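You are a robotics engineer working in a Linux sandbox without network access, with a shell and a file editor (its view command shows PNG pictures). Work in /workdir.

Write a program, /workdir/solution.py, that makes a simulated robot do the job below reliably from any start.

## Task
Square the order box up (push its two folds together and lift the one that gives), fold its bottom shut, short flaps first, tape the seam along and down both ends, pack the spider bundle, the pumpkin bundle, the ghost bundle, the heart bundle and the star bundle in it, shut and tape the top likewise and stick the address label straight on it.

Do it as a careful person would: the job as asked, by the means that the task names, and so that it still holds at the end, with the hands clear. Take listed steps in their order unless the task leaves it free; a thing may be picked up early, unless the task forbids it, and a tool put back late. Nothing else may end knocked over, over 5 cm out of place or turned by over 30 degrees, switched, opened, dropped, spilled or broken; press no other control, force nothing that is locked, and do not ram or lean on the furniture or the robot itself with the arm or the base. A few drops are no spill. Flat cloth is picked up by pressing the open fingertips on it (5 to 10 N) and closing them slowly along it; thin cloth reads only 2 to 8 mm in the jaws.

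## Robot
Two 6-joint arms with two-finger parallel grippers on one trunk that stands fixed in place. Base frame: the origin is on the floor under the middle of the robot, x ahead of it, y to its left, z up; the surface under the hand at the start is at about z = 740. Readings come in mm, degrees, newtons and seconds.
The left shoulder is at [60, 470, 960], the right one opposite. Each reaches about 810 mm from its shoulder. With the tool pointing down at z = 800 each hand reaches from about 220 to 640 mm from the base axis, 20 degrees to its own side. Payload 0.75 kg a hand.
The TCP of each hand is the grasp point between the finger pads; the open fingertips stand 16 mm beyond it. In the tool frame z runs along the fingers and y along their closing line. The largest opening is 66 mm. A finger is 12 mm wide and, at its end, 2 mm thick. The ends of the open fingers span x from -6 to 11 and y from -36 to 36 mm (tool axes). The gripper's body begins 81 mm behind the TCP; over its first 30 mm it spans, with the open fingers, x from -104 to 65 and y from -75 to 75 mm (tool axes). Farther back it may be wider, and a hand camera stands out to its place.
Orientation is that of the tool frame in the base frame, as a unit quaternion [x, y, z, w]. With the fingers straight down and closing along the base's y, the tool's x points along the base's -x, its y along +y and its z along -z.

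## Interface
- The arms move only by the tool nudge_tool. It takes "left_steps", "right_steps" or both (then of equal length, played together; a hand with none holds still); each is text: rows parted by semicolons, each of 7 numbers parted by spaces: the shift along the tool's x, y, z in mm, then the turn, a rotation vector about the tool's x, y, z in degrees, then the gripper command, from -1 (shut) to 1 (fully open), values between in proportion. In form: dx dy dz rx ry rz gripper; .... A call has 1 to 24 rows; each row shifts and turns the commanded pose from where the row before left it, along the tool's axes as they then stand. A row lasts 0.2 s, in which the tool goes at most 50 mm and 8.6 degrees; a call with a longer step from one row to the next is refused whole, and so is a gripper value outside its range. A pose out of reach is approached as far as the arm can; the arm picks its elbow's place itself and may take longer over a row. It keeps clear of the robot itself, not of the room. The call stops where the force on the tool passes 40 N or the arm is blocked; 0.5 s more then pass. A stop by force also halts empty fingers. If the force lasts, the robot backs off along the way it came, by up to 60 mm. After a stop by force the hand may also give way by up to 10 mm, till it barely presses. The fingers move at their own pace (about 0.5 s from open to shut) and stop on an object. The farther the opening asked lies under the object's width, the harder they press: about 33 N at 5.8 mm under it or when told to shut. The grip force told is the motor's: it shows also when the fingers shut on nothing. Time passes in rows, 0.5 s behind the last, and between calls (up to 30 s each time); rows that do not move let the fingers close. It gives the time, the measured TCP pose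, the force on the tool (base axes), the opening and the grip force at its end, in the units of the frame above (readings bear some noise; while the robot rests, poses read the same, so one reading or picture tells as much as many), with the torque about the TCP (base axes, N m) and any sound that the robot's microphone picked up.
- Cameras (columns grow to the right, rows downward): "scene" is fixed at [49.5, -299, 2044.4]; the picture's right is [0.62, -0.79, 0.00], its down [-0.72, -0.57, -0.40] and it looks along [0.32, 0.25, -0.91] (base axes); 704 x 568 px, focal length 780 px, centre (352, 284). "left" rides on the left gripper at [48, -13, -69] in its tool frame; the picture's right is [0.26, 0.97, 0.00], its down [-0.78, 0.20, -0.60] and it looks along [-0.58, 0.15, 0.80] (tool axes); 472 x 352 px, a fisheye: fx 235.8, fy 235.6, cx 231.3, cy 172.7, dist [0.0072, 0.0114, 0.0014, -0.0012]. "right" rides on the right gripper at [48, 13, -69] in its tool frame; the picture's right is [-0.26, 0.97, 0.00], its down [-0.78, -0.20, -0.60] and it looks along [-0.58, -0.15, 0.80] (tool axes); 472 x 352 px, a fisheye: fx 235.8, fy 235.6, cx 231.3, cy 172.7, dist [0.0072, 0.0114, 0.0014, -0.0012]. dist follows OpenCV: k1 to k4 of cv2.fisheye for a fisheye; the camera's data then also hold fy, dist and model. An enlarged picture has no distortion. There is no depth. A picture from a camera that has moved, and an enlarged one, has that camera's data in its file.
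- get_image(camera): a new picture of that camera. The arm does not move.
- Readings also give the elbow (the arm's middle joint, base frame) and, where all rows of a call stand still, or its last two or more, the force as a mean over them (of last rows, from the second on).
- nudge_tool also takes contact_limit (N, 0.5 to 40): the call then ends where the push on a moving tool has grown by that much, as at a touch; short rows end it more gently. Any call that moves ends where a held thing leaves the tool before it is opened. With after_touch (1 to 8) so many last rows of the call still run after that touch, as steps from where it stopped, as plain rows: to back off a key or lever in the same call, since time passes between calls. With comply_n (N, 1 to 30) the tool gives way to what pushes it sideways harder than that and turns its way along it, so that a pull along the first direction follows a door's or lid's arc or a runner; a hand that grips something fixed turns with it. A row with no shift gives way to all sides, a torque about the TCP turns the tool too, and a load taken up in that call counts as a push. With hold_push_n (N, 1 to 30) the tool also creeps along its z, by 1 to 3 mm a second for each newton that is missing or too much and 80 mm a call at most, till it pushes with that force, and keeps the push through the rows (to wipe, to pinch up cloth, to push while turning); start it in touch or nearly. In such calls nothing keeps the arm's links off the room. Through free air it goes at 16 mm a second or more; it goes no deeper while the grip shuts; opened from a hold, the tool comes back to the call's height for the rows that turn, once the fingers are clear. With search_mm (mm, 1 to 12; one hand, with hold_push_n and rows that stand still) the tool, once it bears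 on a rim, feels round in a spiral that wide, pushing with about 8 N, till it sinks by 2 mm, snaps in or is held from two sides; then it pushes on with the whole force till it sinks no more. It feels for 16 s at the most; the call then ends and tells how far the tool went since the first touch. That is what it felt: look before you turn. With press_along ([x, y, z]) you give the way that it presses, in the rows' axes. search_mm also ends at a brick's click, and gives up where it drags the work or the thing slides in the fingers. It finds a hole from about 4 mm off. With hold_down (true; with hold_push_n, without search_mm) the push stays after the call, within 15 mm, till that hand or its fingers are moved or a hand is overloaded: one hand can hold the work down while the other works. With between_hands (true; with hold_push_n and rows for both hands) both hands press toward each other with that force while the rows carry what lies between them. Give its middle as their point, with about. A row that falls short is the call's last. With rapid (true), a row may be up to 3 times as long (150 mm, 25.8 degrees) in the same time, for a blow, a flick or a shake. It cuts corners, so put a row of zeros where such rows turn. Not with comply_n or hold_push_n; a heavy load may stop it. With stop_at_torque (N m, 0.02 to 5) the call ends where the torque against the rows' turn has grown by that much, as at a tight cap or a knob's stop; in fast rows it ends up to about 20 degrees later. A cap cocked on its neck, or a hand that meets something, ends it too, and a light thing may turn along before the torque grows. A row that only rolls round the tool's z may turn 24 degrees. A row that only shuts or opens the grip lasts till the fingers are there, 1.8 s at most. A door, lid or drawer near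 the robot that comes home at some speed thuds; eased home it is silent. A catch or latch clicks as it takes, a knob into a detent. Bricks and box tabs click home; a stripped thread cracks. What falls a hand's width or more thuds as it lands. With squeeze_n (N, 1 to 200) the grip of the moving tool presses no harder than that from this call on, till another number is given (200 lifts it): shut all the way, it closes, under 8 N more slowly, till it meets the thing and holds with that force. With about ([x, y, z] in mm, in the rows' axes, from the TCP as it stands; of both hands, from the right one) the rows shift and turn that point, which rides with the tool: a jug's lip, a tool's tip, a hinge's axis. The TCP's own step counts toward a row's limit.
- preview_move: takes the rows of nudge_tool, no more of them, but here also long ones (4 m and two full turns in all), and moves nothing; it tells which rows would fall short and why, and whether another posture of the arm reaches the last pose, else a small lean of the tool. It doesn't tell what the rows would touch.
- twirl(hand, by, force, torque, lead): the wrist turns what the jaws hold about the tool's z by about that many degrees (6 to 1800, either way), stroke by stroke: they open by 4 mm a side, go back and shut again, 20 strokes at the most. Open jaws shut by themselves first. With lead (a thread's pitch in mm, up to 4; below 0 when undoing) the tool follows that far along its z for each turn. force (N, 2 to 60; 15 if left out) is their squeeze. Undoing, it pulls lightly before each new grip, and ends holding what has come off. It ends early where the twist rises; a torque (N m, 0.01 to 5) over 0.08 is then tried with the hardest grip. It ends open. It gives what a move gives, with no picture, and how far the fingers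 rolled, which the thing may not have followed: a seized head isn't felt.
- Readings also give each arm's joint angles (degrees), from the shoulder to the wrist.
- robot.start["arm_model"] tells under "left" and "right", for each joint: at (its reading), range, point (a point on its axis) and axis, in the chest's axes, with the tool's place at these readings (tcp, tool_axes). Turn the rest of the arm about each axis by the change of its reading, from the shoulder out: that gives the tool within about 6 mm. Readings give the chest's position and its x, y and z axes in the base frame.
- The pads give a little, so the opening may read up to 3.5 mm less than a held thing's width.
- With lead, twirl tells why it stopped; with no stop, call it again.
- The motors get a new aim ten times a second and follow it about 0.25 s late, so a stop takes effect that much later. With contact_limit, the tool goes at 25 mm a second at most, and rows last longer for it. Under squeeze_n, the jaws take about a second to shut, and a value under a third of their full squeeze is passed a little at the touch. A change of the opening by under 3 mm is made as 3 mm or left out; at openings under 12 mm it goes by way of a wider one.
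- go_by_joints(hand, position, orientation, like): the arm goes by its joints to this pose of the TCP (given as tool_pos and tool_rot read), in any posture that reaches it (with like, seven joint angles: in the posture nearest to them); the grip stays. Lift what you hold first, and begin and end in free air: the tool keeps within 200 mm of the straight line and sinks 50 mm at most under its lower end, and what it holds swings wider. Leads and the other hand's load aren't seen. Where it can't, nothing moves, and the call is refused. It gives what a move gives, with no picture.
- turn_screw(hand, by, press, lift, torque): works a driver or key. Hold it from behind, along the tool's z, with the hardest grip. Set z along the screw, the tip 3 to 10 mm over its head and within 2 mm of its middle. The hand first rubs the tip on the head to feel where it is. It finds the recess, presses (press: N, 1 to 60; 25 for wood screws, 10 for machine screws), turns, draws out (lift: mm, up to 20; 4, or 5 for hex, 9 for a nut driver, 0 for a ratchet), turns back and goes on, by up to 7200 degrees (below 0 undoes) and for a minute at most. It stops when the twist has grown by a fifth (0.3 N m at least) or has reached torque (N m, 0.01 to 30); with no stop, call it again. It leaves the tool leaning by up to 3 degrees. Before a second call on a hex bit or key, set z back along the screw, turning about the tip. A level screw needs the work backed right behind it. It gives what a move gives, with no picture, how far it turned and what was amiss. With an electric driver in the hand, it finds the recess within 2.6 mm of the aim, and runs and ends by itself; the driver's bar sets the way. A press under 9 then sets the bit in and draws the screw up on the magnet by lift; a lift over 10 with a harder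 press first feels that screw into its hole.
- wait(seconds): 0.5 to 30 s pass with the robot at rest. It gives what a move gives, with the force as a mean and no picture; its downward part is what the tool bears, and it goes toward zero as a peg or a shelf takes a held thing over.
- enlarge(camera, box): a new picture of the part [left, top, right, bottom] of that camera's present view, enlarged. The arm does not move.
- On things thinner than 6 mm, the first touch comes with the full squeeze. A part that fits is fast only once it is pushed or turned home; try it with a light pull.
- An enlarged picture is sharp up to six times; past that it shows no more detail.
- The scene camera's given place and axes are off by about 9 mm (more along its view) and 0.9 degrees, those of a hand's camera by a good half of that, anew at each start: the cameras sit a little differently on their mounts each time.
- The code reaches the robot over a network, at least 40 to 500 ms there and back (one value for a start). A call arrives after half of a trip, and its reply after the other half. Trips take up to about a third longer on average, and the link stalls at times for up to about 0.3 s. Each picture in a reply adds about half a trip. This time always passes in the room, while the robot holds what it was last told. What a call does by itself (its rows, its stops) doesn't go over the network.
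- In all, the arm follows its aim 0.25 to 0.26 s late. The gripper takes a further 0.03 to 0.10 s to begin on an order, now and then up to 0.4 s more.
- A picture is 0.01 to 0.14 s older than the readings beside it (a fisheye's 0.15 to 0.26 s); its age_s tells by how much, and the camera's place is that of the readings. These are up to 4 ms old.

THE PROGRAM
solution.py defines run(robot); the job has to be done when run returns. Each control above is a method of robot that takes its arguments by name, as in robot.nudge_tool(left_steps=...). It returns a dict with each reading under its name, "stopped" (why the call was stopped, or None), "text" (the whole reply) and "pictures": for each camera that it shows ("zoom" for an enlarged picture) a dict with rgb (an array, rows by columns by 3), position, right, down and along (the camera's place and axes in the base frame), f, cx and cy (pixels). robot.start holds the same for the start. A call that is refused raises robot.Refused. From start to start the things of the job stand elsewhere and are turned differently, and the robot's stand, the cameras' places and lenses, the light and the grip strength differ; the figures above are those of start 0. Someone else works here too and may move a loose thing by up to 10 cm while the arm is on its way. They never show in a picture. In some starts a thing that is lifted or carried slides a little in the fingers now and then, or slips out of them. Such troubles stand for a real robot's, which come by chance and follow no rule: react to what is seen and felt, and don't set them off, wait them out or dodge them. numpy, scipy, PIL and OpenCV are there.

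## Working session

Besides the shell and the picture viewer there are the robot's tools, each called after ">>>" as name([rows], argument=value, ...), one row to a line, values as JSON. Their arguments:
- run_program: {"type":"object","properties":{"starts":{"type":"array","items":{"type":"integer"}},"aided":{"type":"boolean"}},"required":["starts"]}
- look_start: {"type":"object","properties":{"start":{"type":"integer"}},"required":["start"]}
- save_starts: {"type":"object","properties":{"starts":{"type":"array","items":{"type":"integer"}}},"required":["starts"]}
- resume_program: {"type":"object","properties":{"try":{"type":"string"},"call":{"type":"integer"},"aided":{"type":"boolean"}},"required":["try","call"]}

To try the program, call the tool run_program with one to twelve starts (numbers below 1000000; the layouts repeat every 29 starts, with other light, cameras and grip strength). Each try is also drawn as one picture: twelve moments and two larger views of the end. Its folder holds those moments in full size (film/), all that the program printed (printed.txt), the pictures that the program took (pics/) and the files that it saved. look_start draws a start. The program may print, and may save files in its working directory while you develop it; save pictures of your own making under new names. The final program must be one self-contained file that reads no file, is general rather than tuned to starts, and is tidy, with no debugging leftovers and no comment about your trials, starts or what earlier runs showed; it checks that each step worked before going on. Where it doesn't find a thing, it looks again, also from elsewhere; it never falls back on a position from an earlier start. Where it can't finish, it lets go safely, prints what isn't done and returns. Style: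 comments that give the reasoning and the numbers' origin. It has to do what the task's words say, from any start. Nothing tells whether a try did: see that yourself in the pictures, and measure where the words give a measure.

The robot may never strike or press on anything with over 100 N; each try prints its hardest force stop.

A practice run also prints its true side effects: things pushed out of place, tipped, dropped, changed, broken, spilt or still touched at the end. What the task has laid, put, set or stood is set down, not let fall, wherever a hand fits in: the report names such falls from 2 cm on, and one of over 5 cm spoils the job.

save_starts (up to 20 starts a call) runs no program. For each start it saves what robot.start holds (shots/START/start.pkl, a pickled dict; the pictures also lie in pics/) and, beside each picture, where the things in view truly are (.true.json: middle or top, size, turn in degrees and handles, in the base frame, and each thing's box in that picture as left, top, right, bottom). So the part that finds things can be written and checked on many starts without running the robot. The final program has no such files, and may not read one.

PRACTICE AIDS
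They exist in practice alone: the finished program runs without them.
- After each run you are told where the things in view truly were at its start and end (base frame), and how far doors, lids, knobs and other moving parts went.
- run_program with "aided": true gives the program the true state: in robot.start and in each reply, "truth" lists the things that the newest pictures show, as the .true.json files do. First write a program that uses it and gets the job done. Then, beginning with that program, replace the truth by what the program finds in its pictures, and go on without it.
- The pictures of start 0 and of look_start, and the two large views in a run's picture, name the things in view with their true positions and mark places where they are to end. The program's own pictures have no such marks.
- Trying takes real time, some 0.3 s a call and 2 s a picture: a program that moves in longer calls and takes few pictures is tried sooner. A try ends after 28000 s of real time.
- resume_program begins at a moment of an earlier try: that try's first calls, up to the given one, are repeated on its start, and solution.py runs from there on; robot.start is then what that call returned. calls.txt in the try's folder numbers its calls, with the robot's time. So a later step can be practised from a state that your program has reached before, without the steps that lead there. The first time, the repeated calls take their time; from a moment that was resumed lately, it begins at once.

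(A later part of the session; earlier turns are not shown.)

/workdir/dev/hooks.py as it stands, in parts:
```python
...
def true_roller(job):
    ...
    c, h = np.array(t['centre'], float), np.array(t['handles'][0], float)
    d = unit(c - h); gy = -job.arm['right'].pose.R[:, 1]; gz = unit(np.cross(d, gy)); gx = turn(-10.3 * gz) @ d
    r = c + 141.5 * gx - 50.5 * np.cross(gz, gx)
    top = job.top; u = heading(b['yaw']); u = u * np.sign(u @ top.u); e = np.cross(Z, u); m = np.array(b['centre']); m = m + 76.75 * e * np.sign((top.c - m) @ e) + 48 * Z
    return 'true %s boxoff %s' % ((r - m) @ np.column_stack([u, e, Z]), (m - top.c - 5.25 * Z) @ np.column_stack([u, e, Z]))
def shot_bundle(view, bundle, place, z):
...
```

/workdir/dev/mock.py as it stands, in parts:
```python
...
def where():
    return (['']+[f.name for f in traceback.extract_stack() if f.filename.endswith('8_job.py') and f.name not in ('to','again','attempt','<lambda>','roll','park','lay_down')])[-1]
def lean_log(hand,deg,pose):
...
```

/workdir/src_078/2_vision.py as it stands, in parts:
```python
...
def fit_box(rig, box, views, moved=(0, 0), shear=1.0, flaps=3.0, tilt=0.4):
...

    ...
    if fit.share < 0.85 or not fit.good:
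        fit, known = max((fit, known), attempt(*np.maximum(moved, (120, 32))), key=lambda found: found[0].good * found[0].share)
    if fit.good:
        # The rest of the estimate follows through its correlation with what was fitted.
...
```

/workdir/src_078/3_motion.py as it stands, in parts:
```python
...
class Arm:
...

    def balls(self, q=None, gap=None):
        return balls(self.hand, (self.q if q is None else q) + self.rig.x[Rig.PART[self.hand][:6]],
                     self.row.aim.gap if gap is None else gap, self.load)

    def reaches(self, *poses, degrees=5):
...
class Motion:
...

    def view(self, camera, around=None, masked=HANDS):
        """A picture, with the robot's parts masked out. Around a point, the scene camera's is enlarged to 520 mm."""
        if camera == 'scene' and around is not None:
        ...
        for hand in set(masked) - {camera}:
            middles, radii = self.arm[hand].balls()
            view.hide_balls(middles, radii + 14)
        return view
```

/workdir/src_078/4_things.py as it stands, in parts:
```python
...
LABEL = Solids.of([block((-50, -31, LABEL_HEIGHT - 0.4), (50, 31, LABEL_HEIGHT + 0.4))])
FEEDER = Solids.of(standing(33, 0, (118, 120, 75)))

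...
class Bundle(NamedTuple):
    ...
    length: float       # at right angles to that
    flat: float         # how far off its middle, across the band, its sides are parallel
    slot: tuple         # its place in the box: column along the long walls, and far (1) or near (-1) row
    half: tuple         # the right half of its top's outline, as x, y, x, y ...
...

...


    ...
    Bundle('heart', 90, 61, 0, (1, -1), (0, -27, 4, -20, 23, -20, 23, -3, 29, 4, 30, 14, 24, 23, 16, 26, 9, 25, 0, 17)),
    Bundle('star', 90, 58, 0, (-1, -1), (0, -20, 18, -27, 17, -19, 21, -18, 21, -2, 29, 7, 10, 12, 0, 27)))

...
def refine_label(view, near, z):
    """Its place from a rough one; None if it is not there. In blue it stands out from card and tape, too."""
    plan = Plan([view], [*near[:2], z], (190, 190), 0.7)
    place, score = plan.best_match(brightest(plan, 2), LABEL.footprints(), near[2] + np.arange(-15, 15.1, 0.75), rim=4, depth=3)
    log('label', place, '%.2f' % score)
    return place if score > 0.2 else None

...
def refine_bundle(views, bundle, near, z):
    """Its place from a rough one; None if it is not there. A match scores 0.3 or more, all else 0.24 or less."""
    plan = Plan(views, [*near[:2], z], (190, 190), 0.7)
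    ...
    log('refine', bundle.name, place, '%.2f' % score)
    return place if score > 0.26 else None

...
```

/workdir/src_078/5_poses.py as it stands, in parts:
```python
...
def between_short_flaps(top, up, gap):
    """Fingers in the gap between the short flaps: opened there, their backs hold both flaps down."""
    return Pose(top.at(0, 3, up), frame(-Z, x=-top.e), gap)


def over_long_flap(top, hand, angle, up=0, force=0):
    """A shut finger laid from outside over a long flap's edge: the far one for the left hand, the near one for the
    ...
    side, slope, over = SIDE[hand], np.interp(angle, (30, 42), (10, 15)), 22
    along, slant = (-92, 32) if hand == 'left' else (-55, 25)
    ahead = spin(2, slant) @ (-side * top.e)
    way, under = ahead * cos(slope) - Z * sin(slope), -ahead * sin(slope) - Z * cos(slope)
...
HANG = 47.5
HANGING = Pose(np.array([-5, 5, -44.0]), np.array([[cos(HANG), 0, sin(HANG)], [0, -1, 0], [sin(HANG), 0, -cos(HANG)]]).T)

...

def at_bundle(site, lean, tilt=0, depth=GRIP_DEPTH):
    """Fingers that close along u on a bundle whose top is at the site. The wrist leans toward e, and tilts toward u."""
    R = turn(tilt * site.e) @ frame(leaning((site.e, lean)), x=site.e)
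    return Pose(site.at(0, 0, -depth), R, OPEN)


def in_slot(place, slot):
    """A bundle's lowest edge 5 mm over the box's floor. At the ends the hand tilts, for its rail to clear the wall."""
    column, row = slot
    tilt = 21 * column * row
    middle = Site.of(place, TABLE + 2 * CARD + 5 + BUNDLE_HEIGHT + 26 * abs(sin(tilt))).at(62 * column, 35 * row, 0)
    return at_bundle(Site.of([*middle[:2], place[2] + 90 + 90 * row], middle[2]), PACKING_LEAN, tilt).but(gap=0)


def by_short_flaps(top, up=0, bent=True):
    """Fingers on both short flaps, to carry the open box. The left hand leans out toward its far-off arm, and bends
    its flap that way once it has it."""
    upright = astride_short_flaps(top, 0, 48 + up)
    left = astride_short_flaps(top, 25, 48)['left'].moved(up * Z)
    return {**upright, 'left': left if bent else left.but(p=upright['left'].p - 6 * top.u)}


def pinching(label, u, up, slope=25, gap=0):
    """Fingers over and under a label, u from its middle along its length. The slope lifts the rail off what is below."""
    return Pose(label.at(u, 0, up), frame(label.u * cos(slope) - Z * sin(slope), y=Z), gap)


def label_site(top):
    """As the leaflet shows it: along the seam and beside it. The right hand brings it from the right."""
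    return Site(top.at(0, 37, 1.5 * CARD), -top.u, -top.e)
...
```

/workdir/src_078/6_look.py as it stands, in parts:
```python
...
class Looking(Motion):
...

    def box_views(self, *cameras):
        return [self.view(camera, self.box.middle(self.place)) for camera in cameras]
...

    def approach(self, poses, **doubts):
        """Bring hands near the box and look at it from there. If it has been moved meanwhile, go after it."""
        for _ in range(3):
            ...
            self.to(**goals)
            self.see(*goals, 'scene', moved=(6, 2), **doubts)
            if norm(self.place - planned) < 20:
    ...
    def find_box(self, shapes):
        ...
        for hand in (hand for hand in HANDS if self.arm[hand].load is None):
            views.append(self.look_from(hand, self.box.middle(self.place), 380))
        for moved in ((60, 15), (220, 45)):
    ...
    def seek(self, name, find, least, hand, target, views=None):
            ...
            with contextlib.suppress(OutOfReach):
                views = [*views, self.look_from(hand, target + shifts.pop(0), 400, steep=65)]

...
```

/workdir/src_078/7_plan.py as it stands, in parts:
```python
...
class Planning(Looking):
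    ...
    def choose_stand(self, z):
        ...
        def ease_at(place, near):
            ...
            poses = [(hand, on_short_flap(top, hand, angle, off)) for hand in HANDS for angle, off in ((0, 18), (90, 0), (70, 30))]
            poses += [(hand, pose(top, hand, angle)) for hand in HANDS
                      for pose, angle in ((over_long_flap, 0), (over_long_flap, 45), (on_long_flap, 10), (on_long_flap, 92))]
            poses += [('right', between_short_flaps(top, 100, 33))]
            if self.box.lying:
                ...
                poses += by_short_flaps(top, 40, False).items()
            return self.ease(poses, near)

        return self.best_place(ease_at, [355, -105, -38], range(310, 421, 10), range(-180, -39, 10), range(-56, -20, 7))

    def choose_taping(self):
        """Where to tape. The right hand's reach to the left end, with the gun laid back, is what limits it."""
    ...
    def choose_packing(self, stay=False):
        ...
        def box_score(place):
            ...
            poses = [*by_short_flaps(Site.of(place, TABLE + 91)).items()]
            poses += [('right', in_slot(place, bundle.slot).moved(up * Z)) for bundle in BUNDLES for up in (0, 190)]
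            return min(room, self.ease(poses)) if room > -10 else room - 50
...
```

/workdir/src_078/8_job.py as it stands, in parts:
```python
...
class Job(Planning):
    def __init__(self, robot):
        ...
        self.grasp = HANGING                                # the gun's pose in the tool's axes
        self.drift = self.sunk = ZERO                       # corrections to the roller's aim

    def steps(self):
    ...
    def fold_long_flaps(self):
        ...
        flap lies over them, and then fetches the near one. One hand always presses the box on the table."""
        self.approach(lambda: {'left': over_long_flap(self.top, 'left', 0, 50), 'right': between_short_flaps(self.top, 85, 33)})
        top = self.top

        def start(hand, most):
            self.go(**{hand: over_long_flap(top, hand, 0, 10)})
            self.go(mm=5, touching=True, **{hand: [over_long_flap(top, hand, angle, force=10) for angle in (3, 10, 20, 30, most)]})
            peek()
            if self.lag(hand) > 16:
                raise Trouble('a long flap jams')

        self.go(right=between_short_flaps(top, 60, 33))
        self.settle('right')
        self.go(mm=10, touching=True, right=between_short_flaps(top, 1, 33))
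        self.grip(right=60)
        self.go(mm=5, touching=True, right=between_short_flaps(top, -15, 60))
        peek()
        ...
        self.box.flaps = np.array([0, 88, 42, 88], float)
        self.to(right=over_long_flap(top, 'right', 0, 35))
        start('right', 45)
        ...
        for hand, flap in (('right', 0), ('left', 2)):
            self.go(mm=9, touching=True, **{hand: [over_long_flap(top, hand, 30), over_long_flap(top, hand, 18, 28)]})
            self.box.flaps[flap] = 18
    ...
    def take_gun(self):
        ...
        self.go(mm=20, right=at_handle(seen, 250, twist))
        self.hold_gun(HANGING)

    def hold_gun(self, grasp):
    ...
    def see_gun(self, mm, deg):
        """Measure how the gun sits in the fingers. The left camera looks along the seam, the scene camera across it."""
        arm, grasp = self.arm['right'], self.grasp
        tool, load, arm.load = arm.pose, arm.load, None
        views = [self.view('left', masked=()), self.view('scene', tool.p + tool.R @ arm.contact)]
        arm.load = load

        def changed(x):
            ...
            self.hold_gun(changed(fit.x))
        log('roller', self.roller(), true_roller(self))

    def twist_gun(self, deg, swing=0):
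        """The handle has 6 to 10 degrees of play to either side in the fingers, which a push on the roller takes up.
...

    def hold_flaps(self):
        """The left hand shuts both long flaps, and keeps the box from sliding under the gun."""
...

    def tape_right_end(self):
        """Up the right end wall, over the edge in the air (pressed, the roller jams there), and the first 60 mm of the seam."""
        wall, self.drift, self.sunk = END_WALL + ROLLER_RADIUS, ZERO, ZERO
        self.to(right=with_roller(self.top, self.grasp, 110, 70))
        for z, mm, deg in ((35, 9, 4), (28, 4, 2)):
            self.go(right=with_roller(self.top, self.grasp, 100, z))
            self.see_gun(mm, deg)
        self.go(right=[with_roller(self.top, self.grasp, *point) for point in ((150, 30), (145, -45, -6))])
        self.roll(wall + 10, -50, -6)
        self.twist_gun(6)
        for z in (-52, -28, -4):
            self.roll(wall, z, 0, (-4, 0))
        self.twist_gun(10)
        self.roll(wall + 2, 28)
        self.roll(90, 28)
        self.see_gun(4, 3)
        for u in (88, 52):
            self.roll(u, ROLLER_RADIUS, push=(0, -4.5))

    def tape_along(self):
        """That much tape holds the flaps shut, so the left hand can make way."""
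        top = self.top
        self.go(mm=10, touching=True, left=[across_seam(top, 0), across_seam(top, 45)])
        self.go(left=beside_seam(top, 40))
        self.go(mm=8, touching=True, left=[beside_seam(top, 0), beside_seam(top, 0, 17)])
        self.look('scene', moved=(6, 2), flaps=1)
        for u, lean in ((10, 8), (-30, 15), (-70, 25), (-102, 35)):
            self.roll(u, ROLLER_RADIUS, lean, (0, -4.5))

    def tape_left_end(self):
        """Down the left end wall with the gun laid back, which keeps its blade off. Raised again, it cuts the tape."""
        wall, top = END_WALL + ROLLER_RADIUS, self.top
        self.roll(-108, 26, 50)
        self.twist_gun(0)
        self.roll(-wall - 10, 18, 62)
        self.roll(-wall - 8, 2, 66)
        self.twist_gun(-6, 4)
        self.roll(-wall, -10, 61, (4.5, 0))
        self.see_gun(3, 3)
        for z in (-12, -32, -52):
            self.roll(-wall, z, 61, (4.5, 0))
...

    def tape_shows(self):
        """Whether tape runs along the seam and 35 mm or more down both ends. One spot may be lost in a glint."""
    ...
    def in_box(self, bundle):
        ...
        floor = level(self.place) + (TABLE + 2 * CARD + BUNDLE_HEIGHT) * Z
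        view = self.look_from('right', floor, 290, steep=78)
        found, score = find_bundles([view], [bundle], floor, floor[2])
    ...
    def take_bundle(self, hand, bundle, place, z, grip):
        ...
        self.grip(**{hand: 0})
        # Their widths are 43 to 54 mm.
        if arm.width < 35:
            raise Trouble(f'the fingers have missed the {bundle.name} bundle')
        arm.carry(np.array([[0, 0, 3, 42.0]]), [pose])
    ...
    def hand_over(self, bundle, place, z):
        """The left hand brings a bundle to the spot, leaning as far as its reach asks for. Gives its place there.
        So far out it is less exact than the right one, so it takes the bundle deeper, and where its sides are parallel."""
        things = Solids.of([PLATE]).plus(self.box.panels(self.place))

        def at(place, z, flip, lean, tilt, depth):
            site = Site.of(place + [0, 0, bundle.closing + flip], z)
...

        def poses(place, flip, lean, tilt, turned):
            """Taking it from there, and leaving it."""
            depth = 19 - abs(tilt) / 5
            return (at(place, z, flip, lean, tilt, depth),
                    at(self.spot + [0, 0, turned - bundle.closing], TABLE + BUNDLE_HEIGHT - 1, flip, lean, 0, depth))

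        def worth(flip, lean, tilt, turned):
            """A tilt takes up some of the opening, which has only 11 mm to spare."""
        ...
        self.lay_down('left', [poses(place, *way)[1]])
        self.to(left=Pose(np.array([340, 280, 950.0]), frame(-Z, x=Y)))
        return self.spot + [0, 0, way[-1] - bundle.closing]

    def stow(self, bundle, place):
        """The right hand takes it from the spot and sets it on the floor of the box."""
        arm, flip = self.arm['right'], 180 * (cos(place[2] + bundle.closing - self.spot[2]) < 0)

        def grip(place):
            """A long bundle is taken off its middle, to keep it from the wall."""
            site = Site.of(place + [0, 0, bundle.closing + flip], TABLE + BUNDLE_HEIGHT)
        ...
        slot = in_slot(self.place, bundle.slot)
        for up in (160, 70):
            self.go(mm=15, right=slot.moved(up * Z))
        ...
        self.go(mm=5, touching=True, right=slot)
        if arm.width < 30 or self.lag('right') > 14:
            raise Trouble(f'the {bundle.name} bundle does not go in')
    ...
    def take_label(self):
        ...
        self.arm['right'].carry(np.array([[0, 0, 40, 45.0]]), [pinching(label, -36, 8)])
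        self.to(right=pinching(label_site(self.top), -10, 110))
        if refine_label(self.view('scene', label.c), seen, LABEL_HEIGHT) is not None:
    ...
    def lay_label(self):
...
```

View /workdir/v/a.png

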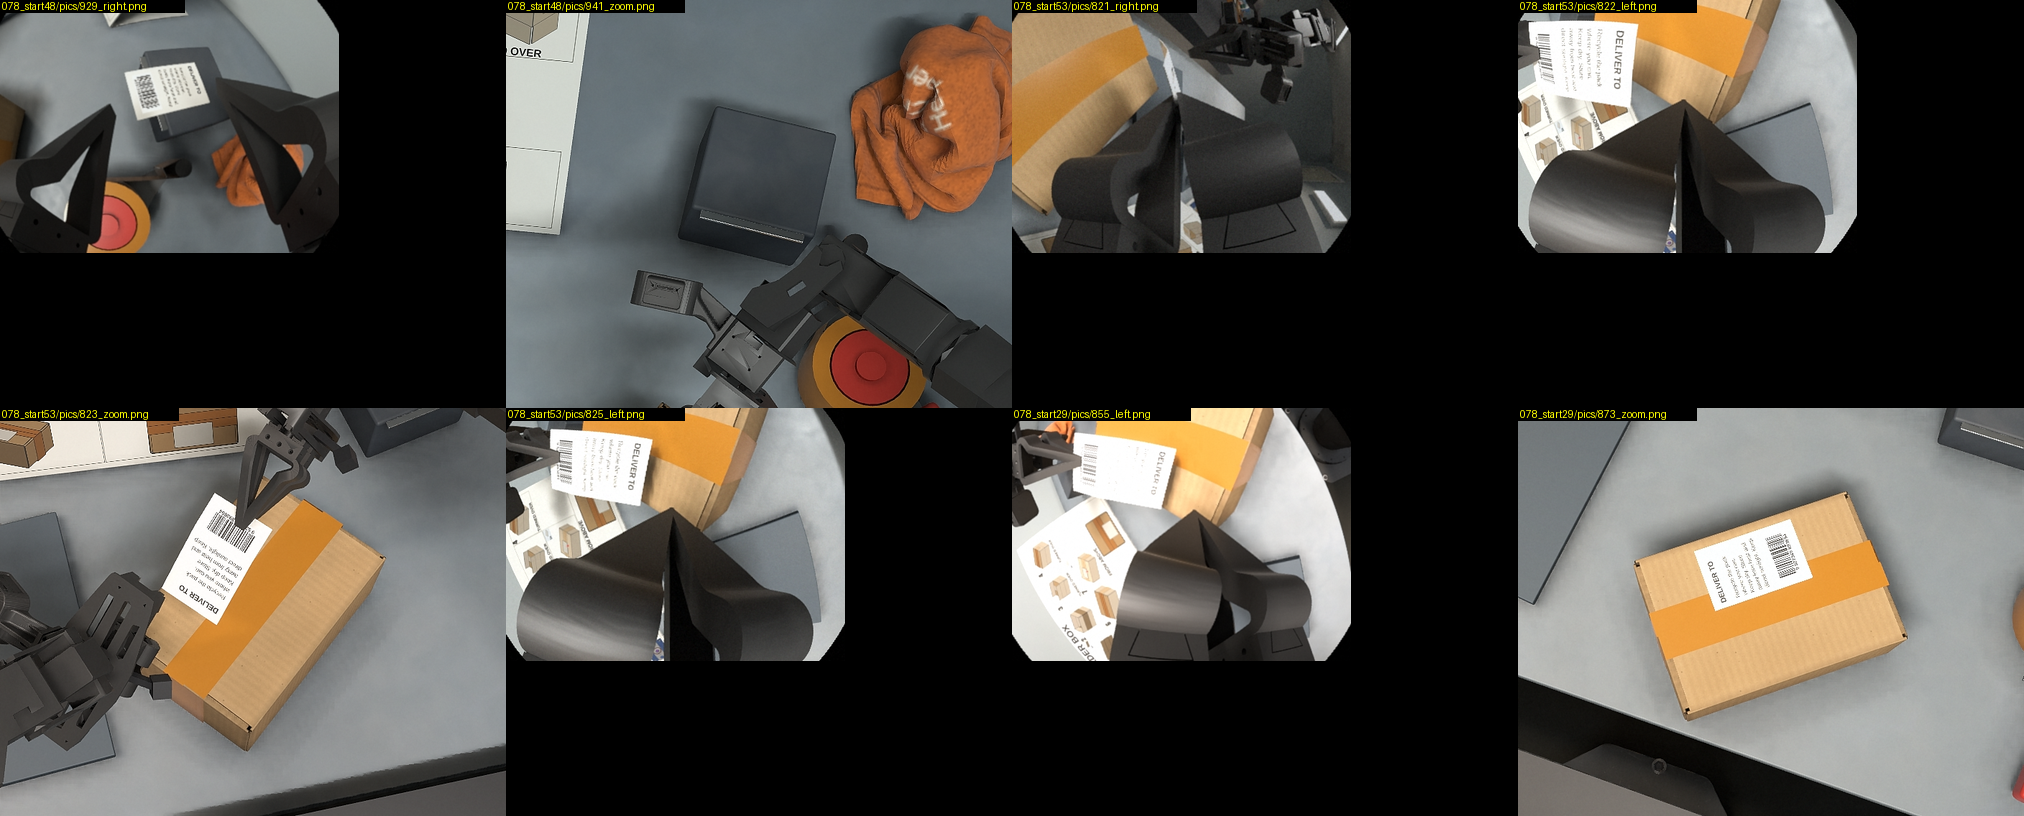

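```bash
cd /workdir
cat > /tmp/e.py <<'EOF'
exec(open('/workdir/dev/ed.py').read())
# ---- vision
Ed('2_vision.py').rep('''        fit, known = max((fit, known), attempt(*np.maximum(moved, (120, 32))), key=lambda found: found[0].good * found[0].share)
''','''        wide = attempt(*np.maximum(moved, (120, 32)))
        # A short piece of the outline would fit in many places.
        if wide[0].points > 100 and wide[0].good * wide[0].share > fit.good * fit.share:
            fit, known = wide
''').save()
# ---- motion
Ed('3_motion.py').rep('''    def balls(self, q=None, gap=None):
        return balls(self.hand, (self.q if q is None else q) + self.rig.x[Rig.PART[self.hand][:6]],
                     self.row.aim.gap if gap is None else gap, self.load)
''','''    def balls(self, q=None, gap=None, bare=False):
        return balls(self.hand, (self.q if q is None else q) + self.rig.x[Rig.PART[self.hand][:6]],
                     self.row.aim.gap if gap is None else gap, None if bare else self.load)
''').rep('''    def view(self, camera, around=None, masked=HANDS):
        """A picture, with the robot's parts masked out. Around a point, the scene camera's is enlarged to 520 mm."""''',
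'''    def view(self, camera, around=None, masked=HANDS, bare=False):
        """A picture, with the robot's parts masked out and, unless bare, what it carries.
        Around a point, the scene camera's is enlarged to 520 mm."""''').rep("middles, radii = self.arm[hand].balls()\n            view.hide_balls","middles, radii = self.arm[hand].balls(bare=bare)\n            view.hide_balls").save()
# ---- things
Ed('4_things.py').rep("Bundle('star', 90, 58, 0,","Bundle('star', 0, 54, -7,").rep('''    flat: float         # how far off its middle, across the band, its sides are parallel
''','''    flat: float         # how far off its middle, across the band, its sides are parallel or notched
''').rep('''    """Its place from a rough one; None if it is not there. In blue it stands out from card and tape, too."""''',
'''    """Its place from a rough one; None if it is not there. In blue it stands out from card and tape, too.
    It scores over 0.7, and the empty feeder under 0.35."""''').rep("return place if score > 0.2 else None","return place if score > 0.45 else None").rep(
'''A match scores 0.3 or more, all else 0.24 or less."""''','''The white ghost on the bright table scores as little as 0.24."""''').rep("score > 0.26","score > 0.19").rep('''FEEDER = ''','''HELD_LABEL = Solids.of([block((-14, -31, -0.4), (86, 31, 0.4))])       # from the fingertips that pinch it
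FEEDER = ''').save()
# ---- poses
e=Ed('5_poses.py')
e.rep('''    """Fingers in the gap between the short flaps: opened there, their backs hold both flaps down."""
    return Pose(top.at(0, 3, up), frame(-Z, x=-top.e), gap)
''','''    """Fingers in the gap between the short flaps: opened there, their backs hold both flaps down.
    The lean takes the rail out of the left finger's way."""
    return Pose(top.at(-1, 3, up), frame(leaning((top.u, 8)), x=-top.e), gap)
''').rep('''def over_long_flap(top, hand, angle, up=0, force=0):''','''def over_long_flap(top, hand, angle, up=0, force=0, slant=32):''').rep(
'''    along, slant = (-92, 32) if hand == 'left' else (-55, 25)
''','''    along = -92 if hand == 'left' else -55
''').rep("np.array([-5, 5, -44.0])","np.array([-11, 1, -47.0])")
e.between('def at_bundle(','def by_short_flaps(','''def at_bundle(site, lean, tilt=0, depth=GRIP_DEPTH):
    """Fingers that close along u on a bundle whose top is at the site. The wrist leans toward e, and tilts toward u.
    The tips go past the site so far that the middle of what the leaning pads touch is at it."""
    R = turn(tilt * site.e) @ frame(leaning((site.e, lean)), x=site.e)
    return Pose(site.at(0, -depth / 2 * sin(lean) / cos(lean) - 2, -depth), R, OPEN)


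def on_bundle(bundle, place, z, flip, lean=PACKING_LEAN, **how):
    """The same for a bundle at its place, where it gives the best hold; flip (0 or 180) turns the hand round."""
    return at_bundle(Site.of(place + [0, 0, bundle.closing + flip], z), lean, **how).moved(bundle.flat * heading(place[2] + 90))


def in_slot(place, bundle, flip=0):
    """A bundle's lowest edge 5 mm over the box's floor, and 6 mm or more from the long wall.
    At the ends the hand tilts, for its rail to clear the short wall."""
    column, row = bundle.slot
    tilt = 21 * column * row
    middle = Site.of(place, 0).at(62 * column, row * min(35, HALF_WIDE - 6 - bundle.length / 2), 0)
    return on_bundle(bundle, np.r_[middle[:2], place[2] + 90 + 90 * row - bundle.closing - flip],
                     TABLE + 2 * CARD + 5 + BUNDLE_HEIGHT + 26 * abs(sin(tilt)), flip, tilt=tilt).but(gap=0)


def watching(target):
    """The left camera on a target, from where the hand is out of the right one's way."""
    p = np.array([330, 270, 1000.0])
    return Pose(p, frame(unit(target - p) + 0.3 * Z, x=Z), OPEN)


''')
e.rep('''def pinching(label, u, up, slope=25, gap=0):
    """Fingers over and under a label, u from its middle along its length. The slope lifts the rail off what is below."""
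    return Pose(label.at(u, 0, up), frame(label.u * cos(slope) - Z * sin(slope), y=Z), gap)
''','''def pinching(label, u, up, gap=0, askew=0):
    """Fingers over and under a label, u from its middle along its length, if it lies by so much askew in them.
    They slope by 25 degrees, which lifts the rail off what is below."""
    return Pose(label.at(u, 0, up), spin(2, -askew) @ frame(label.u * cos(25) - Z * sin(25), y=Z), gap)
''').save()
# ---- looking
Ed('6_look.py').rep('''    def approach(self, poses, **doubts):
        """Bring hands near the box and look at it from there. If it has been moved meanwhile, go after it."""''','''    def approach(self, poses, *cameras, **doubts):
        """Bring hands near the box and look at it from there, also with these other cameras.
        If it has been moved meanwhile, go after it."""''').rep("self.see(*goals, 'scene', moved","self.see(*goals, *cameras, 'scene', moved").rep(
'''    def box_views(self''','''    def glance(self, hand, target, distance, **wishes):
        """The same, with the hand out of the other one's way afterward."""
        view = self.look_from(hand, target, distance, **wishes)
        self.park(hand)
        return view

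    def box_views(self''').rep("views.append(self.look_from(hand, self.box.middle(self.place), 380))","views.append(self.glance(hand, self.box.middle(self.place), 380))").rep(
"views = [*views, self.look_from(hand, target","views = [*views, self.glance(hand, target").save()
# ---- planning
e=Ed('7_plan.py')
e.rep('''            poses += [(hand, pose(top, hand, angle)) for hand in HANDS
                      for pose, angle in ((over_long_flap, 0), (over_long_flap, 45), (on_long_flap, 10), (on_long_flap, 92))]
''','''            poses += [(hand, on_long_flap(top, hand, angle)) for hand in HANDS for angle in (10, 92)]
''').rep('''            return self.ease(poses, near)

        return self.best_place(ease_at, [355''','''            return min(self.ease(poses, near), *(self.long_flap_slant(top, hand)[1] for hand in HANDS))

        return self.best_place(ease_at, [355''').rep('''    def choose_taping(self):''','''    def long_flap_slant(self, top, hand):
        """The slant at which a finger best lies over that hand's long flap, and how well the hand does then."""
        usual = 32 if hand == 'left' else 25
        ease = {slant: self.ease([(hand, over_long_flap(top, hand, angle, slant=slant)) for angle in (0, 45)])
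                for slant in ((usual,) if hand == 'left' else range(usual, 47, 7))}
        slant = max(ease, key=lambda slant: min(ease[slant], 12) - (slant - usual) / 7)
        return slant, ease[slant] - (slant - usual) / 2

    def choose_taping(self):''').rep("in_slot(place, bundle.slot).moved","in_slot(place, bundle).moved").save()
# ---- job
e=Ed('8_job.py')
e.rep('''        self.drift = self.sunk = ZERO                       # corrections to the roller's aim
''','''        self.twist = self.thickness = 0                     # its twist there, and the opening read without any
        self.drift, self.sunk = ZERO, 0                     # corrections to the roller's aim
''')
e.between('''        self.approach(lambda: {'left': over_long_flap(self.top, 'left', 0, 50)''','''        self.go(right=between_short_flaps(top, 60, 33))''','''        self.approach(lambda: {'left': over_long_flap(self.top, 'left', 0, 50), 'right': between_short_flaps(self.top, 85, 33)})
        top, begin = self.top, dict(zip(HANDS, np.clip(self.box.flaps[[2, 0]], 0, 30)))

        def over(hand, angle, up=0, force=0):
            return over_long_flap(top, hand, angle, up, force, self.long_flap_slant(top, hand)[0])

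        def start(hand, most):
            self.go(**{hand: over(hand, begin[hand], 10)})
            self.go(mm=5, touching=True, **{hand: [over(hand, angle, force=10) for angle in np.linspace(begin[hand] + 3, most, 5)]})
            peek()
            # A flap that gives easily lets the finger sink below its aim; one that jams holds it up.
            if self.arm[hand].pose.p[2] - self.arm[hand].aim.p[2] > 8:
                raise Trouble('a long flap jams')

''').rep("self.to(right=over_long_flap(top, 'right', 0, 35))","self.to(right=over('right', begin['right'], 35))").rep(
"[over_long_flap(top, hand, 30), over_long_flap(top, hand, 18, 28)]","[over(hand, 30), over(hand, 18, 28)]")
e.rep('''        self.hold_gun(HANGING)
''','''        self.twist, self.thickness = 0, arm.width
        self.hold_gun(HANGING)
''').rep('''        arm, grasp = self.arm['right'], self.grasp
        tool, load, arm.load = arm.pose, arm.load, None
        views = [self.view('left', masked=()), self.view('scene', tool.p + tool.R @ arm.contact)]
        arm.load = load
''','''        tool, grasp = self.arm['right'].pose, self.grasp
        views = [self.view('left', masked=()), self.view('scene', self.arm['right'].point, bare=True)]
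''').rep("log('roller', self.roller(), true_roller(self))","log('roller', self.roller(self.grasp), true_roller(self))")
e.between("    def twist_gun(self","    def hold_flaps(self",'''    def twisted(self, deg):
        """The gun's pose in the tool's axes at another twist. Some 3 N across the roller are enough to twist the handle
        between the narrow pads, about the fingers' length; that also sets the roller askew."""
        R = spin(2, deg - self.twist) @ self.grasp.R
        return Pose(self.grasp.p + (self.grasp.R - R) @ (32 * X), R)

    def twist_gun(self, deg):
        """Reckon with that twist from now on."""
        self.hold_gun(self.twisted(deg))
        self.twist = deg

    def twist_felt(self):
        """A twisted handle pries the fingers apart, beyond the first 5 degrees, which the pads give."""
        return np.sign(self.twist) * np.interp(self.arm['right'].width - self.thickness, (0, 0.3, 1.2, 2.6, 4.8, 8), (0, 5, 9, 14.5, 20, 27))

    def roller(self, grasp):
        """Where the roller's axis is by the readings: (u, e, z) from the middle of the shut flaps' surface."""
        tool, top = self.arm['right'].pose, self.top
        return (tool.p + tool.R @ (grasp.p + grasp.R @ ROLLER) - top.at(0, 0, 1.5 * CARD)) @ np.column_stack([top.u, top.e, Z])

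    def roll(self, u, z, lean=8, push=(0, 0)):
        """Bring the roller's axis there. The tape's pull and the joints' friction put it off by up to 15 mm, which
        the readings show, so the aim is corrected. The card's place is not known well enough to press on it by that:
        on an end wall the hand goes in until the gun has the twist reckoned with, and on top the aim follows the roller."""
        self.sunk *= push[1] != 0
        for _ in range(4):
            top = self.top._replace(c=self.top.at(*self.drift) + self.sunk * Z)
            self.go(mm=6, deg=3, touching=True, right=with_roller(top, self.grasp, u, z, lean, push))
            miss = self.roller(self.grasp) - [u, 0, z + self.sunk]
            if push[0]:
                miss[0] = (self.roller(self.grasp) - self.roller(self.twisted(self.twist_felt())))[0]
            if push[1]:
                self.sunk = np.clip(self.sunk + 0.7 * miss[2], -12, 12)
            self.drift = np.clip(self.drift - 0.7 * miss * [1, 1, push[1] == 0], -24, 24)
            if norm(miss * [1, 1.7, 1]) < 5:
                break
        log('roll', (u, z, lean, push), self.roller(self.grasp), self.drift, '%.0f' % self.sunk, true_roller(self))

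''')
e.between("    def tape_right_end(self","    def tape_shows(self",'''    def tape_right_end(self):
        """Up the right end wall, over the edge in the air (pressed, the roller jams there), and the first 60 mm of the seam.
        The tape takes from about 3 N on, and bridges up to 60 mm between two places where it has taken."""
        wall, self.drift = END_WALL + ROLLER_RADIUS, ZERO
        self.to(right=with_roller(self.top, self.grasp, 110, 70))
        for z, mm, deg in ((35, 8, 4), (28, 4, 2)):
            self.go(right=with_roller(self.top, self.grasp, 100, z))
            self.see_gun(mm, deg)
        self.go(right=[with_roller(self.top, self.grasp, *point) for point in ((150, 30), (145, -45, -6))])
        self.roll(wall + 10, -50, -6)
        self.twist_gun(-13)
        for z in (-52, -28, -6):
            self.roll(wall, z, 0, (-4, 0))
        self.twist_gun(-4.5)
        self.roll(wall + 2, 28)
        self.roll(95, 28)
        self.see_gun(3, 2)
        for u in (92, 54):
            self.roll(u, ROLLER_RADIUS, push=(0, -7))

    def tape_along(self):
        """That much tape holds the flaps shut, so the left hand can make way."""
        top = self.top
        self.go(mm=10, touching=True, left=[across_seam(top, 0), across_seam(top, 45)])
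        self.go(left=beside_seam(top, 40))
        self.go(mm=8, touching=True, left=[beside_seam(top, 0), beside_seam(top, 0, 17)])
        self.look('scene', moved=(6, 2), flaps=1)
        for u, lean in ((14, 8), (-26, 12), (-64, 18), (-98, 26)):
            self.roll(u, ROLLER_RADIUS, lean, (0, -7))

    def tape_left_end(self):
        """Down the left end wall with the gun laid back, which keeps its blade off. Raised again, it cuts the tape."""
        wall, top = END_WALL + ROLLER_RADIUS, self.top
        self.roll(-104, 30, 42)
        self.twist_gun(0)
        self.roll(-wall - 14, 22, 62)
        self.see_gun(4, 2)
        self.roll(-wall - 14, -22, 64)
        self.roll(-wall, -24, 64)
        self.twist_gun(11)
        for z in (-24, -39, -54):
            self.roll(-wall, z, 58, (4.5, 0))
        for lean in (42, 28):
            self.roll(-wall, -54, lean, (3, 0))
        self.twist_gun(4.5)
        self.roll(-wall - 30, -50, 30)
        self.roll(-wall - 100, -10, 20)
        self.roll(-wall - 70, 70)
        self.go(mm=10, left=[beside_seam(top, 0), beside_seam(top, 60)])

''')
e.rep("view = self.look_from('right', floor, 290, steep=78)","view = self.glance('right', floor, 290, steep=78)")
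e.rep('''        # Their widths are 43 to 54 mm.
        if arm.width < 35:''','''        # Their widths are 35 to 54 mm.
        if arm.width < 28:''').rep('''        if arm.width < 35:
            raise Trouble(f'the {bundle.name} bundle has slipped out')''','''        if arm.width < 28:
            raise Trouble(f'the {bundle.name} bundle has slipped out')''').rep("if arm.width < 30 or self.lag","if arm.width < 28 or self.lag")
e.between('''        def at(place, z, flip, lean, tilt, depth):''','''        def worth(flip, lean, tilt, turned):''','''        def poses(place, flip, lean, tilt, turned):
            """Taking it from there, and leaving it."""
            depth = 19 - abs(tilt) / 5
            return (on_bundle(bundle, place, z, flip, lean, tilt=tilt, depth=depth),
                    on_bundle(bundle, self.spot + [0, 0, turned - bundle.closing], TABLE + BUNDLE_HEIGHT - 1, flip, lean, depth=depth))

''').rep("so it takes the bundle deeper, and where its sides are parallel.","so it takes the bundle deeper.").rep('''        self.to(left=Pose(np.array([340, 280, 950.0]), frame(-Z, x=Y)))
''','')
e.between('''        def grip(place):
            """A long bundle''','''        for up in (160, 70):''','''        self.to(left=watching(self.box.middle(self.place)))
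        self.take_bundle('right', bundle, place, TABLE + BUNDLE_HEIGHT, lambda place: on_bundle(bundle, place, TABLE + BUNDLE_HEIGHT, flip))
        self.approach(lambda: {'right': in_slot(self.place, bundle, flip).moved(190 * Z)}, 'left')
        slot = in_slot(self.place, bundle, flip)
''').rep('''flip = self.arm['right'], 180 * (cos(place[2] + bundle.closing - self.spot[2]) < 0)

''','''flip = self.arm['right'], 180 * (cos(place[2] + bundle.closing - self.spot[2]) < 0)
''').rep('''"""The right hand takes it from the spot and sets it on the floor of the box."""''','''"""The right hand takes it from the spot and sets it on the floor of the box. That arm then hides the box from
        the scene camera, and the bundle hides it from its own, so the left one watches."""''')
e.between('''        self.to(right=pinching(label_site(self.top), -10, 110))
        if refine_label''','''        self.go(left=on_label(label, 15, 0, 15))''','''
    def see_label(self):
        """By how many degrees the label lies askew in the fingers; None if it does not show there.
        Its free end droops by 10 degrees."""
        tool = self.arm['right'].pose
        view = self.view('scene', tool.p, bare=True)

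        def solids_at(x):
            return HELD_LABEL.placed(tool.p + x[:3], tool.R @ np.column_stack([Z, X, Y]) @ spin(2, x[3]) @ spin(1, 10 + x[4]))

        fit = max((fit_outline([view], solids_at, lambda x: [view.eye], paper_like, np.zeros(5), np.diag([5, 5, 3, 15, 3]) ** 2,
                               [0, 0, 0, askew, 0]) for askew in (0, -14, 14)), key=lambda fit: fit.share)
        shot(view, solids_at(fit.x))
        log('held label', fit.points, '%.2f' % fit.share, fit.x, true_thing('address label'))
        return fit.x[3] if fit.points > 15 and fit.share > 0.5 else None

    def lay_label(self):
        """Its free end meets the box first. The left hand holds that down while the right one lets go."""
        if self.arm['right'].load is None:
            self.take_label()
        self.approach(lambda: {'right': pinching(label_site(self.top), -10, 110), 'left': on_label(label_site(self.top), 110, 0, 60)})
        label = label_site(self.top)
        self.go(mm=10, right=pinching(label, -14, 68))
        askew = self.see_label()
        if askew is None and refine_label(self.view('scene', level(self.label) + LABEL_HEIGHT * Z), self.label, LABEL_HEIGHT) is not None:
            self.arm['right'].carry(None)
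            raise Trouble('the label has stayed on its feeder')

        def held(u, up, gap=0):
            return pinching(label, u, up, gap, askew or 0)

        self.go(mm=6, deg=3, touching=True, right=[held(-14, 68), held(-24, 42), held(-32, 22), held(-36, 8)])
''').rep("right=pinching(label, -36, 9, gap=12))","right=held(-36, 9, 12))").rep("[pinching(label, u, up, gap=12) for u, up in ((-60, 9), (-75, 25))]","[held(-60, 9, 12), held(-75, 25, 12)]")
e.save()
h=open('/workdir/dev/hooks.py').read()
a=h.index("    d = unit(c - h); gy ="); b=h.index("    top = job.top; u = heading(b['yaw'])")
h=h[:a]+'''    arm = job.arm['right']; T = arm.pose.R; d = T.T @ unit(c - h); swing = math.degrees(math.asin(np.clip(d[2] / 0.984, -1, 1))) - HANG
    d0 = spin(1, -swing) @ HANGING.R @ heading(10.3); tw = yaw_of(d) - yaw_of(d0)
    r = h + T @ spin(2, tw) @ spin(1, -swing) @ HANGING.R @ ROLLER
'''+h[b:]
h=h.replace("""return 'true %s boxoff %s' % ((r - m) @ np.column_stack([u, e, Z]), (m""","""return 'tw %.1f/%.1f sw %.1f dw %.1f true %s boxoff %s' % (tw, job.twist, swing, arm.width - job.thickness, (r - m) @ np.column_stack([u, e, Z]), (m""")
open('/workdir/dev/hooks.py','w').write(h)
EOF
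python3 /tmp/e.py && cat dev/ed.py && ./build.sh dev/s.py && python3 -m pyflakes solution.py 2>/dev/null | head; cat dev/mock.py | head -70
```

```text
class Ed:
    def __init__(s,p): s.p='/workdir/src/'+p; s.s=open(s.p).read()
    def rep(s,a,b):
        assert s.s.count(a)==1, (s.s.count(a), a); s.s=s.s.replace(a,b); return s
    def between(s,a,b,new):
        assert s.s.count(a)==1, (s.s.count(a), a); i=s.s.index(a); j=s.s.index(b,i); s.s=s.s[:i]+new+s.s[j:]; return s
    def save(s): open(s.p,'w').write(s.s)
"""kinematic dry run of the whole job on a layout: reach, leans, clearances"""
exec(open('/workdir/dev/lay.py').read())
import traceback
V=len(sys.argv)>1 and sys.argv[1]=='v'
def say(*a):
    if V: print(*a)
def log(*a):
    if V or a[0]=='  margin': print(STEP,where(),*a)
def peek(*a): pass
shot_=shot
true_thing=true_roller=true_in_box=true_box=shot_bundle=shot_all=lambda *a: ''
notes={}
def where():
    return (['']+[f.name for f in traceback.extract_stack() if f.filename.endswith('8_job.py') and f.name not in ('to','again','attempt','<lambda>','roll','park','lay_down')])[-1]
def lean_log(hand,deg,pose):
    if deg>2: k=(STEP,where(),hand[0],'lean'); notes[k]=max(notes.get(k,0),deg)
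def play(self,paths,touching):
    near=self.neighbours(); w=where()
    for rows in zip(*paths.values()):
        for hand,row in zip(paths,rows): a=self.arm[hand]; a.row=row; a.q=row.joints.copy(); a.width=max(row.aim.gap,{'take_gun':22,'hold_flaps':22}.get(w,45 if w in('take_bundle','stow') else 22 if a.load is not None else 3))
        self.rows+=1
        for hand in paths:
            a=self.arm[hand]; m,r=a.balls(); o,ro=self.arm['left' if hand=='right' else 'right'].balls()
            d=(norm(m[:,None]-o)-ro-r[:,None]).min()
            if d<0: k=(STEP,w,'arms'); notes[k]=min(notes.get(k,0),round(d))
            if d<-10 and V and w=="carry_open_box": D=norm(m[:,None]-o)-ro-r[:,None]; i,j=np.unravel_index(D.argmin(),D.shape); print("ARMS",hand,round(d),i,j,m[i],o[j],a.pose.p,self.arm["left" if hand=="right" else "right"].pose.p)
            if w in ('take_gun','put_gun_back','take_bundle','take_label'): n=Solids.of([PLATE,FAR_SIDE])
            else: n=near
            if a.load is not None and hand=='right' and len(a.load)>1: n=Solids.of([PLATE,FAR_SIDE]).plus(at_place(BOARD.plus(BUNDLE_ZONE),self.board)).plus(at_place(FEEDER.plus(LABEL),self.label)) if w not in ('take_gun','put_gun_back') else n
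            d=(n.distance(m[:-5])-r[:-5]).min()
            if d<-3: k=(STEP,w,hand[0],'near'); notes[k]=min(notes.get(k,0),round(d))
Motion.play=play
Motion.call=lambda self,name,**k: {}
Motion.view=lambda self,c,*a,**k: c
Motion.feel_down=lambda self,**p: self.go(**{h:q.moved(-2*Z) for h,q in p.items()})
Job.look=lambda self,*a,**k: True
Job.see_gun=lambda *a: True
refine=lambda views,solids,like,place: place
refine_label=lambda view,near,z: None if view=='scene' and z==LABEL_HEIGHT else near
refine_bundle=lambda view,bundle,near,z: near
exec(open('/workdir/dev/mock_more.py').read())
for st in map(int,sys.argv[1+V:]):
    shot=shot_; job=layout(st%29); shot=lambda *a: None; notes.clear(); job.rows=0; t=time.time()
    G=json.load(open('/workdir/dev/guns.json'))
    if str(st%29) in G: job.gun=np.array(G[str(st%29)],float)
    job.true_bundles=job.bundles; job.bundles={}
    job.rig.x[:36]=np.random.default_rng(st).normal(size=36)*(2*Rig.ARM_SPREAD)*0.8
    STEP=0; job.park(*HANDS); out=''
    for STEP,(name,step) in list(enumerate(job.steps()))[1:]:
        try: step()
        except Trouble as e: out='FAILED %d %s %s %s'%(STEP,name,e,[f.name for f in traceback.extract_tb(e.__traceback__) if f.filename.endswith('8_job.py')][-2:]); break
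    print(st,out,'rows',job.rows,'%.0fs'%(time.time()-t),' '.join('%s=%d'%('/'.join(map(str,k)),v) for k,v in notes.items()),flush=True)
```

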